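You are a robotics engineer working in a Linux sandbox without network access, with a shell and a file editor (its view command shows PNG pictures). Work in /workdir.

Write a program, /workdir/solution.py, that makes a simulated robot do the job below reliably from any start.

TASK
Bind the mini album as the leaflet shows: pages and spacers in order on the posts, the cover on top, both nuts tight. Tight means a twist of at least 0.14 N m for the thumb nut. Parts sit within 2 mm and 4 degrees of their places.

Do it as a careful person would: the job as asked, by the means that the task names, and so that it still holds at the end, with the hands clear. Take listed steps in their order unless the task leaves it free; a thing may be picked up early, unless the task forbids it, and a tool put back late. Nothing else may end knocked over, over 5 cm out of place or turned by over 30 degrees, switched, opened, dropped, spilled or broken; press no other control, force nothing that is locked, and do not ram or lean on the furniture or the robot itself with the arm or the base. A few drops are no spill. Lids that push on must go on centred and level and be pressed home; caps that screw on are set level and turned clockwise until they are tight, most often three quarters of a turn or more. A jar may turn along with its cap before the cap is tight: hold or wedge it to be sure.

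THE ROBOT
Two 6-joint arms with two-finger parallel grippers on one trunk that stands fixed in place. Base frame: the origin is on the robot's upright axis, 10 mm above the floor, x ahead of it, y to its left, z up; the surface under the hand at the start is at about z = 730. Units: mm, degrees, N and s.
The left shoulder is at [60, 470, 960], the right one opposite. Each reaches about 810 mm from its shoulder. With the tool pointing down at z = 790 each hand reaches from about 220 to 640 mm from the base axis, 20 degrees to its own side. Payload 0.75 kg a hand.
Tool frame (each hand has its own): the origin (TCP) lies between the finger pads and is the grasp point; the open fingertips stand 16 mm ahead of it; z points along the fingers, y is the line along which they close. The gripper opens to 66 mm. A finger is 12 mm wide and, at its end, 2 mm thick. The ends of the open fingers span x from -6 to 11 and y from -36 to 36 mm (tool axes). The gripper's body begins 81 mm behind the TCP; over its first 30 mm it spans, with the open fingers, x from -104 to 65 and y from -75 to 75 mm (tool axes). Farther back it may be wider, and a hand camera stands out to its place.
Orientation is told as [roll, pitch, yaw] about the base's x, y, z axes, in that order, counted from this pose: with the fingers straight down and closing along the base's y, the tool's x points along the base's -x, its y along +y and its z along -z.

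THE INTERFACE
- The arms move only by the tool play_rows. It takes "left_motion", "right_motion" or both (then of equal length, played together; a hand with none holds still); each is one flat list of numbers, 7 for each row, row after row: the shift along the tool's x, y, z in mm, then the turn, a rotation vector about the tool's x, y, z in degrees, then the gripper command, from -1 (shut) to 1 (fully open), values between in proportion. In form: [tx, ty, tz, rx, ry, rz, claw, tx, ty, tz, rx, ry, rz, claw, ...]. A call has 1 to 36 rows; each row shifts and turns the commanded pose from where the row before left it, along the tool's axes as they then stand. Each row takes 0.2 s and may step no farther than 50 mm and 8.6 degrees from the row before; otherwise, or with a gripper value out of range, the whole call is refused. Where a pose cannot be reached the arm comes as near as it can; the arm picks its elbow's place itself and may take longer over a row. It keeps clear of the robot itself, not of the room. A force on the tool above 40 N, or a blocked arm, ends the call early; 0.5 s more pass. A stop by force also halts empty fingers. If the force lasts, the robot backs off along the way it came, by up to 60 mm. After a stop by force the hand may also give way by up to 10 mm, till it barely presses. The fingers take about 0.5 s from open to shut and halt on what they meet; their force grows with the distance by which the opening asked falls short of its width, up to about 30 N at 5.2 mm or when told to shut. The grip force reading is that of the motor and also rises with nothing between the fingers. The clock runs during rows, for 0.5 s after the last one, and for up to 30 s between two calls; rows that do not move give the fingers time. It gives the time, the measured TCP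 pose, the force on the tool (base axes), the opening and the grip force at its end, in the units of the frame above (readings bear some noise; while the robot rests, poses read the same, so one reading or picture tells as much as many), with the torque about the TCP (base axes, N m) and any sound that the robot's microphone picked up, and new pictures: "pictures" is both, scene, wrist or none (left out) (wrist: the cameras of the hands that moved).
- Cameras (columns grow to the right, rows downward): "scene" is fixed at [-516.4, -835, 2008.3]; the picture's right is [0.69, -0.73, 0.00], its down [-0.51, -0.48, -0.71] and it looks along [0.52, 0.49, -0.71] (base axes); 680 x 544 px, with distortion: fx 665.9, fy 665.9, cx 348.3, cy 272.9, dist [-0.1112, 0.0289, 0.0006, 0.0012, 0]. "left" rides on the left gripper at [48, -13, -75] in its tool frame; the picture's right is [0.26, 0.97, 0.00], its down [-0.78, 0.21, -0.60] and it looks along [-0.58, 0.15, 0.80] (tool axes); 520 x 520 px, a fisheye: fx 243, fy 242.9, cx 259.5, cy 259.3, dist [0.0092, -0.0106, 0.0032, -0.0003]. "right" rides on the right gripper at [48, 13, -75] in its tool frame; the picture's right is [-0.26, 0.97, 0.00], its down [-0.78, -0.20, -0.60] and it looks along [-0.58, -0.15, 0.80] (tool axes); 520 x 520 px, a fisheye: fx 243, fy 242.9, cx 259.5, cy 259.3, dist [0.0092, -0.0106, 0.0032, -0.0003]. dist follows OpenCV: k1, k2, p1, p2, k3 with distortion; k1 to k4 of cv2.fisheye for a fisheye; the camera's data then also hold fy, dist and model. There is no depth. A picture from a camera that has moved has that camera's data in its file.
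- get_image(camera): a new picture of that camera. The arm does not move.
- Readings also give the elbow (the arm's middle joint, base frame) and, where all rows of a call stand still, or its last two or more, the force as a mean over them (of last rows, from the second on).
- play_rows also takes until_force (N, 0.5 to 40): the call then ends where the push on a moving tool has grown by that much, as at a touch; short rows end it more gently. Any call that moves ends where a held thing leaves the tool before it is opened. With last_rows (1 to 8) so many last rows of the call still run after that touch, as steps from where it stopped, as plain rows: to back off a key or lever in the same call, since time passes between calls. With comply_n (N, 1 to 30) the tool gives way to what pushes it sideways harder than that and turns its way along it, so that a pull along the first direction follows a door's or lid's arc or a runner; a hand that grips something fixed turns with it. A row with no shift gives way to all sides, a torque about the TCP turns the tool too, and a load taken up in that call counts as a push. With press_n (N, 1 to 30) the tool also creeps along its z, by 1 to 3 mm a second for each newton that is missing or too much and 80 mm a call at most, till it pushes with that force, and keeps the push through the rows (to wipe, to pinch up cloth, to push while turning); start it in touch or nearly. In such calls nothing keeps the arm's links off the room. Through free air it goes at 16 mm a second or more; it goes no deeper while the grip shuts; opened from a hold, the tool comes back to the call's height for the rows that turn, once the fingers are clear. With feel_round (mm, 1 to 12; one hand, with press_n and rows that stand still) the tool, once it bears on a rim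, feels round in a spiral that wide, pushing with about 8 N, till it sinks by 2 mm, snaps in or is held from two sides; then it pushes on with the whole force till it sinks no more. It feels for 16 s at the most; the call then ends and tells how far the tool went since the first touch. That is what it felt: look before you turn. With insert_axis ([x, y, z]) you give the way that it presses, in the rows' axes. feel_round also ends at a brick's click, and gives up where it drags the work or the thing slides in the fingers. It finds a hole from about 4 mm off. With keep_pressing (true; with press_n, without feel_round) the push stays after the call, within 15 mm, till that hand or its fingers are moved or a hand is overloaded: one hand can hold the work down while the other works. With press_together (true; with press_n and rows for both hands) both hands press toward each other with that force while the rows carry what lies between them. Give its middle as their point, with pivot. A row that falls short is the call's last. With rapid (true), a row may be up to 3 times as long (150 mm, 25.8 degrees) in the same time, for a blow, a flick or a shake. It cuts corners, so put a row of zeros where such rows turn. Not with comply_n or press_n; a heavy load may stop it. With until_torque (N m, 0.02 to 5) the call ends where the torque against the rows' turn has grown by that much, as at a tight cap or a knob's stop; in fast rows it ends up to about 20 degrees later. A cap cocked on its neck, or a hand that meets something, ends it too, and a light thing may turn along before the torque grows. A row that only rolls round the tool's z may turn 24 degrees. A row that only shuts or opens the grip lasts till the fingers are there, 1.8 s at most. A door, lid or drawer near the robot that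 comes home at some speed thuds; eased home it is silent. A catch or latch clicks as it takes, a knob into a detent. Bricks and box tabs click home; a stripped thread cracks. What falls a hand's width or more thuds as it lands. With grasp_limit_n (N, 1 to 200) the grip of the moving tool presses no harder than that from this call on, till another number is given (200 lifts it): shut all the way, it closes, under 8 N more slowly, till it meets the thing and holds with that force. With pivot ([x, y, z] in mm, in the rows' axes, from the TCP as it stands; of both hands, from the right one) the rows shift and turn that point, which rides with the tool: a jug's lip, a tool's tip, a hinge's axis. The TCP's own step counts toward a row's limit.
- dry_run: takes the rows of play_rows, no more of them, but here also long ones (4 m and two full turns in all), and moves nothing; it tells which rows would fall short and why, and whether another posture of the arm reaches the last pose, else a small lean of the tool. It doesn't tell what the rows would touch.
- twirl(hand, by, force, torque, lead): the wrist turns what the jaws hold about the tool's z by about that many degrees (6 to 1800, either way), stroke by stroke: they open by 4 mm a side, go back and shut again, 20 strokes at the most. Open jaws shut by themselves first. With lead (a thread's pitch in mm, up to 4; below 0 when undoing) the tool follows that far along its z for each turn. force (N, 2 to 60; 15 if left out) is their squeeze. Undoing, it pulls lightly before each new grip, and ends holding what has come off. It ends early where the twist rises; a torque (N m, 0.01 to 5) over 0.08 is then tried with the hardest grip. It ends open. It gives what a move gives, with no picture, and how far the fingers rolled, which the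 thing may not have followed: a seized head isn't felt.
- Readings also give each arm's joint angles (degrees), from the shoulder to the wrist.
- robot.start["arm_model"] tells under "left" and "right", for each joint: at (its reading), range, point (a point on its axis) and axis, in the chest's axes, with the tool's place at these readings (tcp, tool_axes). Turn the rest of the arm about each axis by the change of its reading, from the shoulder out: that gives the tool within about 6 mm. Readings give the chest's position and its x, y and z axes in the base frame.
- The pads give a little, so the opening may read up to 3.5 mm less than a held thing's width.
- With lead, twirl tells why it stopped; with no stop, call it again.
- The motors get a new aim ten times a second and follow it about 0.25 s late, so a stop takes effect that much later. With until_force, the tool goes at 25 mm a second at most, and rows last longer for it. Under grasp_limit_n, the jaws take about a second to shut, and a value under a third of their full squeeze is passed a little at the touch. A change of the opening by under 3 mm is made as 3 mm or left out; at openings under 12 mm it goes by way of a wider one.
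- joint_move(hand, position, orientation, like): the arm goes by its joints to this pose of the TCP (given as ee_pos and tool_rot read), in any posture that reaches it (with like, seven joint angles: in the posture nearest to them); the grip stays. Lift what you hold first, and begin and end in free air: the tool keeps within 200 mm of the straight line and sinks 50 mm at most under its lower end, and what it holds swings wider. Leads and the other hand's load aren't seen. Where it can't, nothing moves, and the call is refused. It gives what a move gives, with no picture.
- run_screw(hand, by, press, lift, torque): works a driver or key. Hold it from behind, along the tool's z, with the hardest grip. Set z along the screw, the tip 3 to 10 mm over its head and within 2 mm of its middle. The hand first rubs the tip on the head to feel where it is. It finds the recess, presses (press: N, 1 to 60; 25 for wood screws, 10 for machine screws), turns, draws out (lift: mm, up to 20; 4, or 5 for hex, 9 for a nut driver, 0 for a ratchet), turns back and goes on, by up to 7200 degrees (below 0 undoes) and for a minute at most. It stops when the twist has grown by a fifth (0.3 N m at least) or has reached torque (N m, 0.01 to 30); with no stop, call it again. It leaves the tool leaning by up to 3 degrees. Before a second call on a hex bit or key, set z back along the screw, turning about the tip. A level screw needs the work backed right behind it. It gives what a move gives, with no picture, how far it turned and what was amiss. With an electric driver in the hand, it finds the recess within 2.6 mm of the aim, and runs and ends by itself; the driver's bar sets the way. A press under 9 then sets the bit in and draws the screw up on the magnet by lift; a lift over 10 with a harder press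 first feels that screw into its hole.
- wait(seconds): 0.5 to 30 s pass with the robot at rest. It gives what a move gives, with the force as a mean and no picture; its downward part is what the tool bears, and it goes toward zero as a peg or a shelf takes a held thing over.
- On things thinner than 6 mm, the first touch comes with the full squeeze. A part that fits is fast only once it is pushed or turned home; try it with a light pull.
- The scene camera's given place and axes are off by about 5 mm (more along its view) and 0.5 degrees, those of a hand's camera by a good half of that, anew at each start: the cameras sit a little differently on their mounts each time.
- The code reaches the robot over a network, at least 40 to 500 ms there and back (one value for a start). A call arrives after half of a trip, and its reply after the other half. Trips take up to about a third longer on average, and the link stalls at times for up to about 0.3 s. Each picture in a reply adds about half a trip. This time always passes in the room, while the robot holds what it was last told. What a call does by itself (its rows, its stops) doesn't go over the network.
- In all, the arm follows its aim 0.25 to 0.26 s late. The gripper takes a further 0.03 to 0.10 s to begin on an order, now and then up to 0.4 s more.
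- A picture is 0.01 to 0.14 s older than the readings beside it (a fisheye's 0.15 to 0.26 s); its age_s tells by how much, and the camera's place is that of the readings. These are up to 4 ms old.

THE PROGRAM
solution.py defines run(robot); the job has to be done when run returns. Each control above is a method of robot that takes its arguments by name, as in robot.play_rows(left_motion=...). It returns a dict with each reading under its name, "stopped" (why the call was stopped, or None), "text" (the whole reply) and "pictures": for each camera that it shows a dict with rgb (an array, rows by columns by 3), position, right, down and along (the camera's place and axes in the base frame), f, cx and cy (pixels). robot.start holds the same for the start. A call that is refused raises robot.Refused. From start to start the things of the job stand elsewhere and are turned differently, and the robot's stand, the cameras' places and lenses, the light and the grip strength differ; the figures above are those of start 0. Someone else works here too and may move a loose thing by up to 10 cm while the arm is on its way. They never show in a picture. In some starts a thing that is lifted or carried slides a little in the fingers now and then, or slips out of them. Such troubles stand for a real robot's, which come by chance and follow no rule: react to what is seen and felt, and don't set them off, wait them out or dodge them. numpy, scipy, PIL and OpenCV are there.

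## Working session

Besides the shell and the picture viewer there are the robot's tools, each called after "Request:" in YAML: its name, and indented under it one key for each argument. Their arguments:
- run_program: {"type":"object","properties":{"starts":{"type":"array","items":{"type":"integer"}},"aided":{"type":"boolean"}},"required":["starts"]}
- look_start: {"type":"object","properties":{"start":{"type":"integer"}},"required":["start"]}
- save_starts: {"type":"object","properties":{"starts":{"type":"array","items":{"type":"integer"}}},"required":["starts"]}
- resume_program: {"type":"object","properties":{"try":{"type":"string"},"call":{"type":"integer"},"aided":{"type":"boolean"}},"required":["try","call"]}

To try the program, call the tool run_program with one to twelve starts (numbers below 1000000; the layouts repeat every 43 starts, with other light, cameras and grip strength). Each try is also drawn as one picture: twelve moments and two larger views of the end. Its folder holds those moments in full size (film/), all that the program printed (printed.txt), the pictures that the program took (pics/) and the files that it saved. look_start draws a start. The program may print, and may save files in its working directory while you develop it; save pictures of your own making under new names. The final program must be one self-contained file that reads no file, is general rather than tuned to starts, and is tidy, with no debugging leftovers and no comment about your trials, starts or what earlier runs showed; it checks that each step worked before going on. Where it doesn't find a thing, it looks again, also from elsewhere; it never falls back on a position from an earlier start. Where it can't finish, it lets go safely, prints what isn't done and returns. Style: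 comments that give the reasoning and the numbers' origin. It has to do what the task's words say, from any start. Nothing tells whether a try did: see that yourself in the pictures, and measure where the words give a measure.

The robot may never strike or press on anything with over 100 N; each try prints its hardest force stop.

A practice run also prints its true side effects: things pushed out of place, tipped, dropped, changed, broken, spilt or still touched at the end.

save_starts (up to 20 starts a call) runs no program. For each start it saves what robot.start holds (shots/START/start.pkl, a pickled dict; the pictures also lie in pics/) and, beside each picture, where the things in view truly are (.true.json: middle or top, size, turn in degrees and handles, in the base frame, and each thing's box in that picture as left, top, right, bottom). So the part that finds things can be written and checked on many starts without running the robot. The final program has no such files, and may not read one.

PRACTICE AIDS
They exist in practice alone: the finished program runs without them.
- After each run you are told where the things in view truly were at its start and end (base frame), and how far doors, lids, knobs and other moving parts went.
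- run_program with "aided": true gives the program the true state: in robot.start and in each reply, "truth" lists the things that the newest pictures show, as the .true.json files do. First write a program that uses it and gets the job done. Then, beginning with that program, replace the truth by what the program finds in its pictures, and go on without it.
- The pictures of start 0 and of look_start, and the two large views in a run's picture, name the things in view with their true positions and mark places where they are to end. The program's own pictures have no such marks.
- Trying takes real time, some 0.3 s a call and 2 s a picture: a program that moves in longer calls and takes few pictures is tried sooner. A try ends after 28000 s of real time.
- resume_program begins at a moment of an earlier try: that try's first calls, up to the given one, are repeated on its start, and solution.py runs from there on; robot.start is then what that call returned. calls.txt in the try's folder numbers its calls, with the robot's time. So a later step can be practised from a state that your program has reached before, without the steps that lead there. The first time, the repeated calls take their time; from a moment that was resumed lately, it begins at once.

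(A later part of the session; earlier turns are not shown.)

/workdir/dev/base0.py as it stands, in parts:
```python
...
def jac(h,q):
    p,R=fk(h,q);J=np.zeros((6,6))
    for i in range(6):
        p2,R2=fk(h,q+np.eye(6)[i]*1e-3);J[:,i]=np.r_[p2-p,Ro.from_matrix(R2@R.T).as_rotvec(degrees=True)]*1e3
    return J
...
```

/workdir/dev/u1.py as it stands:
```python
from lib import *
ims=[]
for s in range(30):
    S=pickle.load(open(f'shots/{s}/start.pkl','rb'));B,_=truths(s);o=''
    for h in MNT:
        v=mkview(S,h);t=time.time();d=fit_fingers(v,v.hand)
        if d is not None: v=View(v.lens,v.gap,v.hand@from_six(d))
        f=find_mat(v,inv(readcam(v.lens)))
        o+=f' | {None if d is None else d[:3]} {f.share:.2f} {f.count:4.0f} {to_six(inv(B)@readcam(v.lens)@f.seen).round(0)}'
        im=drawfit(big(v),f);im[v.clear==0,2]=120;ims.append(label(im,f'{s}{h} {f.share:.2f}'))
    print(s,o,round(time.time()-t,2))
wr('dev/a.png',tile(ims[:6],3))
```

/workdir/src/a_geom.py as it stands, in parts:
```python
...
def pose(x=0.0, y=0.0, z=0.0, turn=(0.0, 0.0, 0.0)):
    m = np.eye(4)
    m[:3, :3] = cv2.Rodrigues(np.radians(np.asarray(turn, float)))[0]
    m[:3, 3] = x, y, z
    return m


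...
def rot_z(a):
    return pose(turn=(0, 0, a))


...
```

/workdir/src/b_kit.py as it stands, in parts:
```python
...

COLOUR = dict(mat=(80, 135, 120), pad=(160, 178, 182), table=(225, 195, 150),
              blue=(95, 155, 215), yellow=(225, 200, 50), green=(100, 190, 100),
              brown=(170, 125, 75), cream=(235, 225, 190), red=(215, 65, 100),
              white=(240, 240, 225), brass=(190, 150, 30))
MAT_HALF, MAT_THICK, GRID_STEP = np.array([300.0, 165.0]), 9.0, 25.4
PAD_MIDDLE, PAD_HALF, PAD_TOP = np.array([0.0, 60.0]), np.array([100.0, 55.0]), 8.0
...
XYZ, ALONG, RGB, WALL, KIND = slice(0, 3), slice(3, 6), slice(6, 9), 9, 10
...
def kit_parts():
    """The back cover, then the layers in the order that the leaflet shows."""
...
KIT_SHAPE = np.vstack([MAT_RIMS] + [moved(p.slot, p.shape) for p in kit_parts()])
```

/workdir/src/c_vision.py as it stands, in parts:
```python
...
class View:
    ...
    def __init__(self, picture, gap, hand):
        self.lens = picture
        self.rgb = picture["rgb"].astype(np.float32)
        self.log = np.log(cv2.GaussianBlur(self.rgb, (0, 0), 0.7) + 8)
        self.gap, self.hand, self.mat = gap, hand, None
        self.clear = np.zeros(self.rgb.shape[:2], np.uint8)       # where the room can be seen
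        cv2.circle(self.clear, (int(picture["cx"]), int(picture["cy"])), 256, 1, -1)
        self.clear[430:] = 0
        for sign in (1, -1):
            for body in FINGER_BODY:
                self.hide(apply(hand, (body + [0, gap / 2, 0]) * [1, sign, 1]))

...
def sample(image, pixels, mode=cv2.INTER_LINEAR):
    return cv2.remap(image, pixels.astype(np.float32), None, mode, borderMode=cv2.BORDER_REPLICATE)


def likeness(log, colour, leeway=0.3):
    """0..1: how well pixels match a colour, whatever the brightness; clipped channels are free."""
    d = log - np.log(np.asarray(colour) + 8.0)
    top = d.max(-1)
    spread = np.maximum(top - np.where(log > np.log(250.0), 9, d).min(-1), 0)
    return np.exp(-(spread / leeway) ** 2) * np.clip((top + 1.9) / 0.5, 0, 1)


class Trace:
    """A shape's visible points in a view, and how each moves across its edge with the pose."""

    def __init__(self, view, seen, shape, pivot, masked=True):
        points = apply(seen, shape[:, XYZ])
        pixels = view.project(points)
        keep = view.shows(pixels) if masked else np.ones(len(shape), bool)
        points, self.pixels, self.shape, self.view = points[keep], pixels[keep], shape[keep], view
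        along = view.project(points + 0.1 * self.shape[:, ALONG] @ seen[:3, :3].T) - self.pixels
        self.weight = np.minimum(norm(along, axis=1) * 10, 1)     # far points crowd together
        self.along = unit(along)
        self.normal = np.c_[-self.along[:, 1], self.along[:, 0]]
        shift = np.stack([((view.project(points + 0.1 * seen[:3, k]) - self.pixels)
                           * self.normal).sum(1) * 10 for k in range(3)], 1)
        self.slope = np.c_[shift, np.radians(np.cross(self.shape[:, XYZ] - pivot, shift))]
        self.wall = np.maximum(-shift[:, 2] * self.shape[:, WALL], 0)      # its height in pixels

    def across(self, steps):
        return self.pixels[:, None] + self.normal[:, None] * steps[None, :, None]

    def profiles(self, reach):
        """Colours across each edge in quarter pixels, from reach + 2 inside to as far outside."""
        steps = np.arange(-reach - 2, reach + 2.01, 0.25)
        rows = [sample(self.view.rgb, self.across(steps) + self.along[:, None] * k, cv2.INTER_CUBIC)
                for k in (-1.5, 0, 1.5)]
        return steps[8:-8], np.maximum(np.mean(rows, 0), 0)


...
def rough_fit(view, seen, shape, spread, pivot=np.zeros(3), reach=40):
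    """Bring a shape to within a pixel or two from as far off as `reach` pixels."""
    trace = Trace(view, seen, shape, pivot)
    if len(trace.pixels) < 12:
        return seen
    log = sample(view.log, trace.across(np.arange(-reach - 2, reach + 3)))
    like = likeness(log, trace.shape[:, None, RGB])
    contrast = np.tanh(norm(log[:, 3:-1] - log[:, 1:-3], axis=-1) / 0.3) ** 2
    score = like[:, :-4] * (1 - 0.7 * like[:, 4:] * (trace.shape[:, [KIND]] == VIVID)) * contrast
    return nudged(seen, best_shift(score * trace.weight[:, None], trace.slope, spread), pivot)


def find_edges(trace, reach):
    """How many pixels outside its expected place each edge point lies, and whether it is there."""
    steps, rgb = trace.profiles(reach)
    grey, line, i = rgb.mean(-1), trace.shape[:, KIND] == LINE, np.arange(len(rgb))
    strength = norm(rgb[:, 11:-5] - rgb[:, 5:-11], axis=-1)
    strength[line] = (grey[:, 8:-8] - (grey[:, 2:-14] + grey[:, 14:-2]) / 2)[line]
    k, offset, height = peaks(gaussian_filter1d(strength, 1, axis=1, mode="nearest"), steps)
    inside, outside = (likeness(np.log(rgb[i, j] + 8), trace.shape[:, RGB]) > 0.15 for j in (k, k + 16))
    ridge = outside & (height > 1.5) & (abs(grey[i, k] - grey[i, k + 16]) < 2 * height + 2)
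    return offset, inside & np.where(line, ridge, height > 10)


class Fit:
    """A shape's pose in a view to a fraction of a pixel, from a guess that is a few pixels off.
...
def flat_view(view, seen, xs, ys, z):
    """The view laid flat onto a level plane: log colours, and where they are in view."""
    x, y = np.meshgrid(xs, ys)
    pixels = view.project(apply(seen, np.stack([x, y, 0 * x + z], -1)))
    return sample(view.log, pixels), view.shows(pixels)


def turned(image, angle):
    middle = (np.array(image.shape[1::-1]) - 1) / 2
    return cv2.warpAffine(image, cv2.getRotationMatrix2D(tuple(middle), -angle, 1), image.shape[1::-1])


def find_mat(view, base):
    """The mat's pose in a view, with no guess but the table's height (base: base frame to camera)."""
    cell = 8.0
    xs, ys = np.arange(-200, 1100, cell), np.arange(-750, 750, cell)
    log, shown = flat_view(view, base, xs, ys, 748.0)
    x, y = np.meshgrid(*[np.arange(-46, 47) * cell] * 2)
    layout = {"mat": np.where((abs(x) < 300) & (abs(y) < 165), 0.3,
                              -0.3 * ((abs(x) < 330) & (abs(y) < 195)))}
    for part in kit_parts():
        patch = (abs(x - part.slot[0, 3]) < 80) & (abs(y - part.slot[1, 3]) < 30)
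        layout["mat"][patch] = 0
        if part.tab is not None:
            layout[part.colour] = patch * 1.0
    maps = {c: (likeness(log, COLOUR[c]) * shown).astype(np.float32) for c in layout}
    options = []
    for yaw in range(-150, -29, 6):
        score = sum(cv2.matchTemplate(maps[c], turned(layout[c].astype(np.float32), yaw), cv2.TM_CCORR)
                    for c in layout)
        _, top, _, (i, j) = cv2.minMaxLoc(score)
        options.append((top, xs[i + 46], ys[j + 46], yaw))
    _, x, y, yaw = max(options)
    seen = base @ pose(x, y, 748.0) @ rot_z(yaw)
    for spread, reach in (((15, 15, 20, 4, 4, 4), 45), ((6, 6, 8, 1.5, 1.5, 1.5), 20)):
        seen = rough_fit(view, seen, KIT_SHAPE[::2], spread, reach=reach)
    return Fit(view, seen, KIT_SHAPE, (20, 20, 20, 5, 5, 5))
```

View /workdir/dev/a.png

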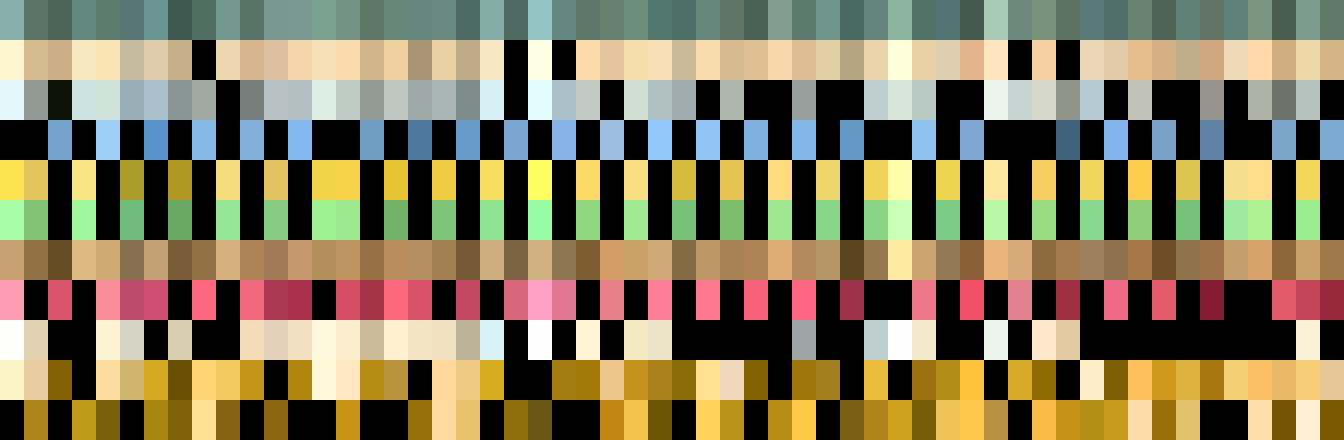

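```bash
cd /workdir && python - <<'E'
import re
f='src/b_kit.py';s=open(f).read()
a=s.index('COLOUR = dict');b=s.index('MAT_HALF, MAT_THICK')
s=s[:a]+'''COLOUR = dict(mat=(95, 129, 118), pad=(176, 192, 191), table=(222, 189, 149),
              blue=(120, 166, 210), yellow=(235, 201, 88), green=(135, 215, 132),
              brown=(167, 130, 86), cream=(228, 214, 188), red=(215, 84, 110),
              white=(235, 232, 215))
'''+s[b:];open(f,'w').write(s)
f='src/c_vision.py';s=open(f).read()
s=s.replace("np.log(cv2.GaussianBlur(self.rgb, (0, 0), 0.7) + 8)","cv2.GaussianBlur(self.rgb, (0, 0), 0.7)").replace("self.log =","self.soft =")
a=s.index('def likeness');b=s.index('class Trace')
s=s[:a]+'''def log_colour(rgb):
    """Logarithms of a colour with some grey mixed in, which calms its darkest channel."""
    rgb = np.asarray(rgb, np.float32)
    return np.log(rgb + rgb @ np.full((3, 1), 0.1, np.float32) + 4)


def likeness(rgb, colour):
    """0..1: how well pixels match a colour.

    Shade and exposure scale a colour, gloss makes it paler, and the cameras' casts are about 0.05
    in these units.  A channel at the top of its range may truly be higher.
    """
    own, third = log_colour(colour), np.full((3, 1), 1 / 3, np.float32)
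    d, full = log_colour(rgb) - own, rgb > 243
    d = np.where(full, np.maximum(d, np.where(full, d.max(-1)[..., None], d).min(-1)[..., None]), d)
    light, hue = d @ third, own - own @ third
    more = np.clip(((d * hue) @ third) / ((hue * hue) @ third), -0.3, 0.7)
    miss = (np.square(d - light - more * hue) @ third) * 3
    return (np.exp(-miss / 0.12 ** 2) * np.clip(np.minimum(light + 1.8, 2.4 - 3 * light) / 0.5, 0, 1))[..., 0]


'''+s[b:]
s=s.replace('''    log = sample(view.log, trace.across(np.arange(-reach - 2, reach + 3)))
    like = likeness(log, trace.shape[:, None, RGB])
''','''    rgb = sample(view.soft, trace.across(np.arange(-reach - 2, reach + 3)))
    like, log = likeness(rgb, trace.shape[:, None, RGB]), log_colour(rgb)
''')
s=s.replace("likeness(np.log(rgb[i, j] + 8), trace","likeness(rgb[i, j], trace")
s=s.replace("level plane: log colours,","level plane: its colours,").replace("return sample(view.log, pixels)","return sample(view.soft, pixels)")
a=s.index('def find_mat')
s=s[:a]+'''def best_places(maps, layouts, yaws, count, apart):
    """Where turned layouts match their maps best: (score, column, row, yaw), `apart` cells apart."""
    scores = np.array([sum(cv2.filter2D(image.astype(np.float32), -1, turned(layout.astype(np.float32), yaw),
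                                        borderType=cv2.BORDER_CONSTANT)
                           for image, layout in zip(maps, layouts)) for yaw in yaws])
    top, places = scores.max(0), []
    for _ in range(count):
        _, score, _, (i, j) = cv2.minMaxLoc(top)
        places.append((score, i, j, yaws[scores[:, j, i].argmax()]))
        cv2.circle(top, (i, j), apart, -1e9, -1)
    return places


def find_mat(view, base):
    """The mat's fit in a view, with no guess but the table's height (base: base frame to camera)."""
    cell, height = 8.0, 748.0
    xs, ys = np.arange(-100, 1000, cell), np.arange(-700, 700, cell)
    rgb, shown = flat_view(view, base, xs, ys, height)
    place = np.stack(np.meshgrid(*[np.arange(-47, 48) * cell] * 2), -1)

    def patch(middle, half, margin):
        out = (abs(place - middle) - half).max(-1)
        return (out < 0) * 1.5 - (out < margin) * 0.5

    layout = {"mat": 0.15 * patch((0, 0), MAT_HALF, 40)}
    for part in kit_parts():
        mark = patch(part.slot[:2, 3], part.half, 25)
        layout["mat"][mark > 0] = -0.15
        if part.tab is not None:
            layout[part.colour] = mark
    maps = [likeness(rgb, COLOUR[colour]) * shown for colour in layout]
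    fits = []
    for _, i, j, yaw in best_places(maps, list(layout.values()), range(-150, -29, 6), 3, 5):
        seen = base @ pose(xs[i], ys[j], height) @ rot_z(yaw)
        for spread, reach in (((12, 12, 20, 4, 4, 4), 45), ((6, 6, 8, 1.5, 1.5, 1.5), 20)):
            seen = rough_fit(view, seen, KIT_SHAPE[::2], spread, reach=reach)
        fits.append(Fit(view, seen, KIT_SHAPE, (20, 20, 20, 5, 5, 5)))
    return max(fits, key=lambda fit: fit.share * fit.count)
'''
open(f,'w').write(s)
E
python dev/u1.py | cut -c1-170
```

```text
0  | [-1.33  0.3   0.1 ] 0.93  545 [-16.  -0.  -3.  -1.   2.   0.] | [-0.93  0.75  0.19] 0.95  424 [ -4. -18.   9.   1.   2.   4.] 0.43
1  | [-2.46  0.29  3.48] 0.87  393 [  9. -13.  -1.  -1.  -1.  -2.] | [-4.38 -1.94 -0.68] 0.98  415 [ -8. -19.   4.  -3.   2.  -1.] 0.37
2  | [ 1.77 -0.31 -5.47] 0.94  457 [-15.   7. -12.  -1.   1.   4.] | [-1.01  0.19  0.47] 0.87  346 [ 5. -6. -2. -1. -1.  0.] 0.37
3  | [-1.06 -3.27  3.36] 0.96  567 [13.  2.  3.  2.  1. -5.] | [2.08 0.62 2.07] 0.94  488 [ 21.  11. -14.   0.  -3.  -0.] 0.45
4  | [-7.87 -2.65  5.98] 0.97  474 [-15.  -3.  -0.   0.   3.  -0.] | [ 0.5  -2.56  5.93] 0.96  387 [ 3. -5.  6. -2.  1. -0.] 0.42
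5  | [ 0.2  -1.05 -6.2 ] 0.90  399 [-20.  20.  -8.   2.   3.   1.] | [-4.1  -1.9   1.74] 0.96  443 [ 8. -9. -0. -2.  0. -2.] 0.45
6  | [ 2.34 -0.36 -3.42] 0.93  534 [ 5.  7. -3.  0. -0.  1.] | [-2.37 -0.95  0.81] 0.99  526 [ 1. -5.  3. -0.  0.  1.] 0.41
7  | [-1.9  -2.82  0.91] 0.96  569 [  5. -19.   3.  -5.  -2.   1.] | [0.21 0.47 1.68] 0.99  447 [-9. 18.  5.  0.  1. -2.] 0.35
8  | [-3.48 -0.76 -1.59] 0.95  531 [-14.  -5. -11.   1.   4.  -8.] | [ 0.47 -2.16 -2.51] 0.97  465 [-18. -16.   9.  -2.   3.   0.] 0.45
9  | [ 1.38  1.36 -2.8 ] 0.95  552 [-11. -14. -10.  -4.   0.  -1.] | [ 1.32  1.16 -0.59] 0.96  521 [ 2. 15. -9.  4. -1.  2.] 0.61
10  | [ 3.26  0.24 -0.42] 0.85  504 [-14.  15.  -6.   0.   2.   1.] | [-3.13  1.97  1.09] 0.97  535 [-2. -5.  4. -1.  1. -1.] 0.47
11  | [ 1.39  2.1  -2.37] 0.94  524 [12.  9.  5.  0. -2.  2.] | [0.9  2.14 2.32] 0.96  427 [ 3.  3.  1. -1.  1. -2.] 0.37
12  | [-2.89  2.71  1.9 ] 0.93  582 [ -1. -16.   4.  -2.  -1.  -0.] | [ 1.96  1.56 -2.59] 0.98  411 [-8.  9.  3.  1.  1. -0.] 0.41
13  | [-2.61  0.07  7.23] 0.95  486 [-13. -14.  -1.  -6.  -0.   4.] | [-2.37 -0.88  0.68] 0.92  389 [14. 16. -2.  4. -4.  1.] 0.42
14  | [-1.01  1.08  2.85] 0.90  360 [-6. 31. 10.  4.  1.  2.] | [-2.26  1.95  5.9 ] 0.93  366 [ 2.  4.  4.  1. -2.  2.] 0.38
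15  | [-2.07  0.79 -0.68] 0.95  473 [  4. -10.   0.  -3.  -2.   3.] | [-0.73  0.85 -2.3 ] 0.96  376 [-5. -1.  2. -1.  1. -1.] 0.39
16  | [ 4.37  3.53 -5.5 ] 0.94  465 [ 6. 15. -8.  4. -0. -3.] | [0.93 0.04 3.42] 0.96  415 [-14.  -6.  13.  -2.   4.  -2.] 0.37
17  | [ 1.26  1.42 -4.62] 0.89  321 [ 4. -4. -7. -0. -0. -1.] | [ 2.2   0.73 -6.78] 0.88  356 [ 24.   0. -14.  -2.  -3.   0.] 0.39
18  | [-4.06 -1.44  5.59] 0.90  335 [ 0.  9. 11.  1. -1.  4.] | [4.69 0.66 3.88] 0.97  465 [10. 26.  0.  3. -2. -1.] 0.4
19  | [-1.22 -2.08 -4.53] 0.80  311 [-11.  -2.  -9.  -0.   2.   2.] | [ 0.06 -1.39 -0.76] 0.97  343 [-3. 18. 11. -1.  3. -5.] 0.36
20  | [-4.39 -5.23  2.48] 0.74  298 [ 8.  3.  1.  1.  2. -3.] | [-1.99 -0.47  0.68] 0.94  357 [ 21.  -8. -11.  -3.  -3.   1.] 0.35
21  | [2.8  0.12 0.55] 0.95  463 [28. -1.  9.  1. -3. -3.] | [-2.24 -0.77  1.23] 0.96  446 [11. -6. -8.  2. -4.  5.] 0.36
22  | [ 1.52 -0.6   0.33] 0.85  380 [ 6.  6.  1.  1. -0. -0.] | [ 0.6  -2.44 -2.93] 0.88  215 [ 6.  7.  5. -2.  4. -5.] 0.32
23  | [-0.49 -0.73 -3.92] 0.94  455 [-4. -9. -8. -3. -1.  1.] | [0.34 2.78 1.92] 0.91  462 [ 11. -26.  -4.  -2.  -2.   4.] 0.45
24  | [-2.22 -0.42  2.5 ] 0.96  479 [ 8.  8.  6.  3.  1. -4.] | [ 2.15 -0.62 -1.14] 0.94  384 [20. 18. -6. -2. -0. -7.] 0.36
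25  | [ 0.65 -1.98 -0.4 ] 0.92  452 [15.  8.  4.  1. -2.  3.] | [ 2.53 -0.23 -6.12] 0.96  370 [12. 14. -8. -0. -0. -3.] 0.34
26  | [ 0.2   0.71 -5.22] 0.96  445 [ 0.  8. -2. -1. -2.  6.] | [-0.33 -1.67 -1.61] 1.00  481 [-5. -9.  2.  1.  1.  4.] 0.37
27  | [ 1.57 -3.67 -0.2 ] 0.88  416 [ 3. -7. -0. -5. -4.  6.] | [ 2.74  1.29 -0.52] 0.77  283 [-35.  -6.   7.   0.   3.   2.] 0.43
28  | [-1.28 -0.67 -1.66] 0.88  402 [-16. -19. -17.  -4.   1.   1.] | [1.14 0.41 0.87] 0.95  448 [  7. -16.  -4.  -4.  -0.  -0.] 0.48
29  | [ 1.75  0.8  -1.12] 0.94  524 [-10.  14.  -2.   2.   1.   3.] | [ 1.34  0.86 -1.8 ] 0.99  446 [-8. 26.  2.  5. -0. -0.] 0.34
```

```bash
cd /workdir && cat > dev/u3.py <<'E'
from base0 import *
J=jac('right',np.array([61.05,43.56,63.22,0,73.22,-28.95]))
for s in(2,3):
    o=pickle.load(open(f'runs/008_start{s}/out.pkl','rb'))
    for k in('back1','back10','dither2'):
        E=o[k]-o[k].mean(0);print(s,k);print(np.c_[E,E@J.T])
E
python dev/u3.py
```

```text
2 back1
[[ 0.1  -0.69  0.81  0.04 -0.71  0.17 -1.05  0.3   2.37  0.53 -0.25 -0.08]
 [ 0.03  0.42 -0.62  0.04  0.39 -0.2   0.07  1.03 -0.83 -0.15  0.13  0.22]
 [ 0.08  0.4  -0.22 -0.05 -0.29  0.04  0.13  1.43 -2.7   0.07 -0.1   0.06]
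 [ 0.01  0.2  -0.37  0.03  0.47  0.04 -0.22 -0.07 -0.04 -0.25  0.17 -0.05]
 [ 0.12  0.15 -0.1  -0.05  0.22 -0.03 -1.13 -0.01 -0.88 -0.26  0.09  0.16]
 [-0.1   0.29 -0.38  0.04  0.36  0.14  0.72 -0.31 -0.82 -0.22  0.17 -0.25]
 [-0.15 -0.35  0.25  0.09 -0.57 -0.08  1.6   0.7   2.04  0.63 -0.25 -0.09]
 [-0.1  -0.42  0.62 -0.14  0.13 -0.09 -0.12 -3.08  0.86 -0.35  0.04  0.03]]
2 back10
[[ 0.04 -0.39  0.64 -0.22 -0.21  0.2  -0.52 -1.69  0.44 -0.14 -0.16 -0.1 ]
 [-0.02  0.09 -0.13 -0.12  0.18 -0.05  0.46 -0.42 -0.22 -0.18 -0.04  0.07]
 [ 0.04 -0.18  0.11 -0.05 -0.24 -0.12  0.12  0.71  1.2   0.26 -0.2   0.18]
 [ 0.02  0.11 -0.05 -0.01 -0.04 -0.1  -0.01  0.2  -0.75 -0.02 -0.    0.12]
 [-0.09 -0.01  0.1   0.21 -0.08 -0.04  0.05 -0.22 -0.37  0.1   0.18 -0.12]
 [ 0.02  0.15 -0.09 -0.02  0.04 -0.19 -0.06  0.08 -0.94 -0.09  0.03  0.22]
 [ 0.03 -0.01 -0.21 -0.02  0.05  0.21  0.26  0.88  1.12  0.14 -0.1  -0.17]
 [-0.03  0.25 -0.36  0.23  0.31  0.1  -0.29  0.46 -0.48 -0.06  0.29 -0.2 ]]
2 dither2
[[-0.03 -0.02  0.06  0.01 -0.01 -0.13  0.08 -0.28 -0.12 -0.02  0.02  0.1 ]
 [ 0.04 -0.01 -0.09 -0.    0.02  0.09 -0.14  0.55  0.59  0.07 -0.05 -0.05]
 [ 0.02 -0.07 -0.12  0.13  0.08 -0.01 -0.3   0.69  1.27  0.16  0.05 -0.01]
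 [-0.04 -0.02  0.19 -0.   -0.05 -0.14 -0.06 -0.82 -0.78 -0.11  0.05  0.11]
 [-0.07 -0.03  0.2   0.01 -0.2   0.03  0.43 -0.55 -0.75  0.03  0.   -0.11]
 [-0.01  0.06  0.04  0.08 -0.05 -0.12 -0.21 -0.01 -0.74 -0.    0.09  0.09]
 [-0.03  0.11  0.1  -0.    0.02  0.07 -0.1  -0.83 -1.52 -0.2   0.11 -0.1 ]
 [ 0.12 -0.02 -0.38 -0.22  0.2   0.21  0.3   1.25  2.05  0.07 -0.28 -0.03]]
3 back1
[[ 0.   -0.06  0.19  0.02 -0.09 -0.04 -0.31 -0.44 -0.4  -0.03  0.04  0.04]
 [-0.01 -0.05  0.05 -0.03 -0.08  0.16  0.22  0.02  0.22  0.05 -0.07 -0.16]
 [ 0.12  0.33 -0.75 -0.1   0.62  0.24 -0.24  1.2   0.6  -0.23  0.02 -0.09]
 [ 0.04  0.14 -0.29 -0.1   0.3  -0.08  0.01  0.13  0.11 -0.18 -0.01  0.15]
 [-0.11 -0.13  0.35  0.18 -0.46 -0.09  0.44 -0.14 -0.54  0.3   0.04 -0.08]
 [ 0.04 -0.13  0.4  -0.1  -0.31  0.03 -0.39 -0.54 -0.77 -0.01 -0.11  0.05]
 [-0.02 -0.14  0.11  0.02 -0.05 -0.11  0.09 -0.16  0.76  0.08 -0.02  0.08]
 [-0.06  0.04 -0.07  0.11  0.08 -0.11  0.18 -0.08  0.03  0.02  0.11  0.01]]
3 back10
[[-0.04 -0.18  0.32  0.02 -0.36 -0.12  0.22 -0.14  0.09  0.2  -0.09  0.07]
 [ 0.08 -0.03  0.04 -0.18 -0.07  0.02 -0.12  0.2   0.09 -0.03 -0.18  0.12]
 [ 0.02  0.05 -0.03 -0.04  0.08 -0.06 -0.11 -0.19 -0.31 -0.11  0.01  0.09]
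 [-0.03 -0.05  0.13  0.1   0.1   0.07 -0.49 -0.77 -0.18 -0.11  0.17 -0.13]
 [ 0.02 -0.09  0.06 -0.04 -0.14  0.23  0.13  0.34  0.54  0.13 -0.12 -0.2 ]
 [-0.02  0.14 -0.24  0.1   0.37 -0.21 -0.31 -0.24 -0.16 -0.19  0.21  0.17]
 [-0.03  0.08 -0.03  0.14 -0.04  0.17 -0.06  0.19 -0.56  0.06  0.12 -0.25]
 [-0.    0.09 -0.26 -0.1   0.07 -0.1   0.74  0.59  0.48  0.04 -0.14  0.13]]
3 dither2
[[-0.01  0.01 -0.06  0.14  0.13 -0.05 -0.45  0.05  0.16 -0.01  0.16  0.  ]
 [-0.05  0.02  0.1   0.1  -0.12 -0.18  0.04 -0.14 -0.66  0.05  0.08  0.1 ]
 [-0.   -0.06 -0.04 -0.09 -0.08 -0.02  0.56  0.37  0.79  0.12 -0.16  0.04]
 [-0.02 -0.04  0.09 -0.06  0.07 -0.05  0.09 -0.73 -0.04 -0.13  0.    0.04]
 [-0.01 -0.05 -0.07  0.07  0.06  0.1  -0.02  0.32  0.83  0.09  0.02 -0.13]
 [ 0.02  0.07 -0.02 -0.06 -0.01  0.05  0.03 -0.04 -0.55 -0.07 -0.03 -0.02]
 [ 0.03  0.09 -0.04 -0.03  0.    0.05 -0.17  0.1  -0.69 -0.07  0.   -0.01]
 [ 0.04 -0.04  0.04 -0.07 -0.05  0.09 -0.07  0.1   0.16  0.01 -0.08 -0.03]]
```

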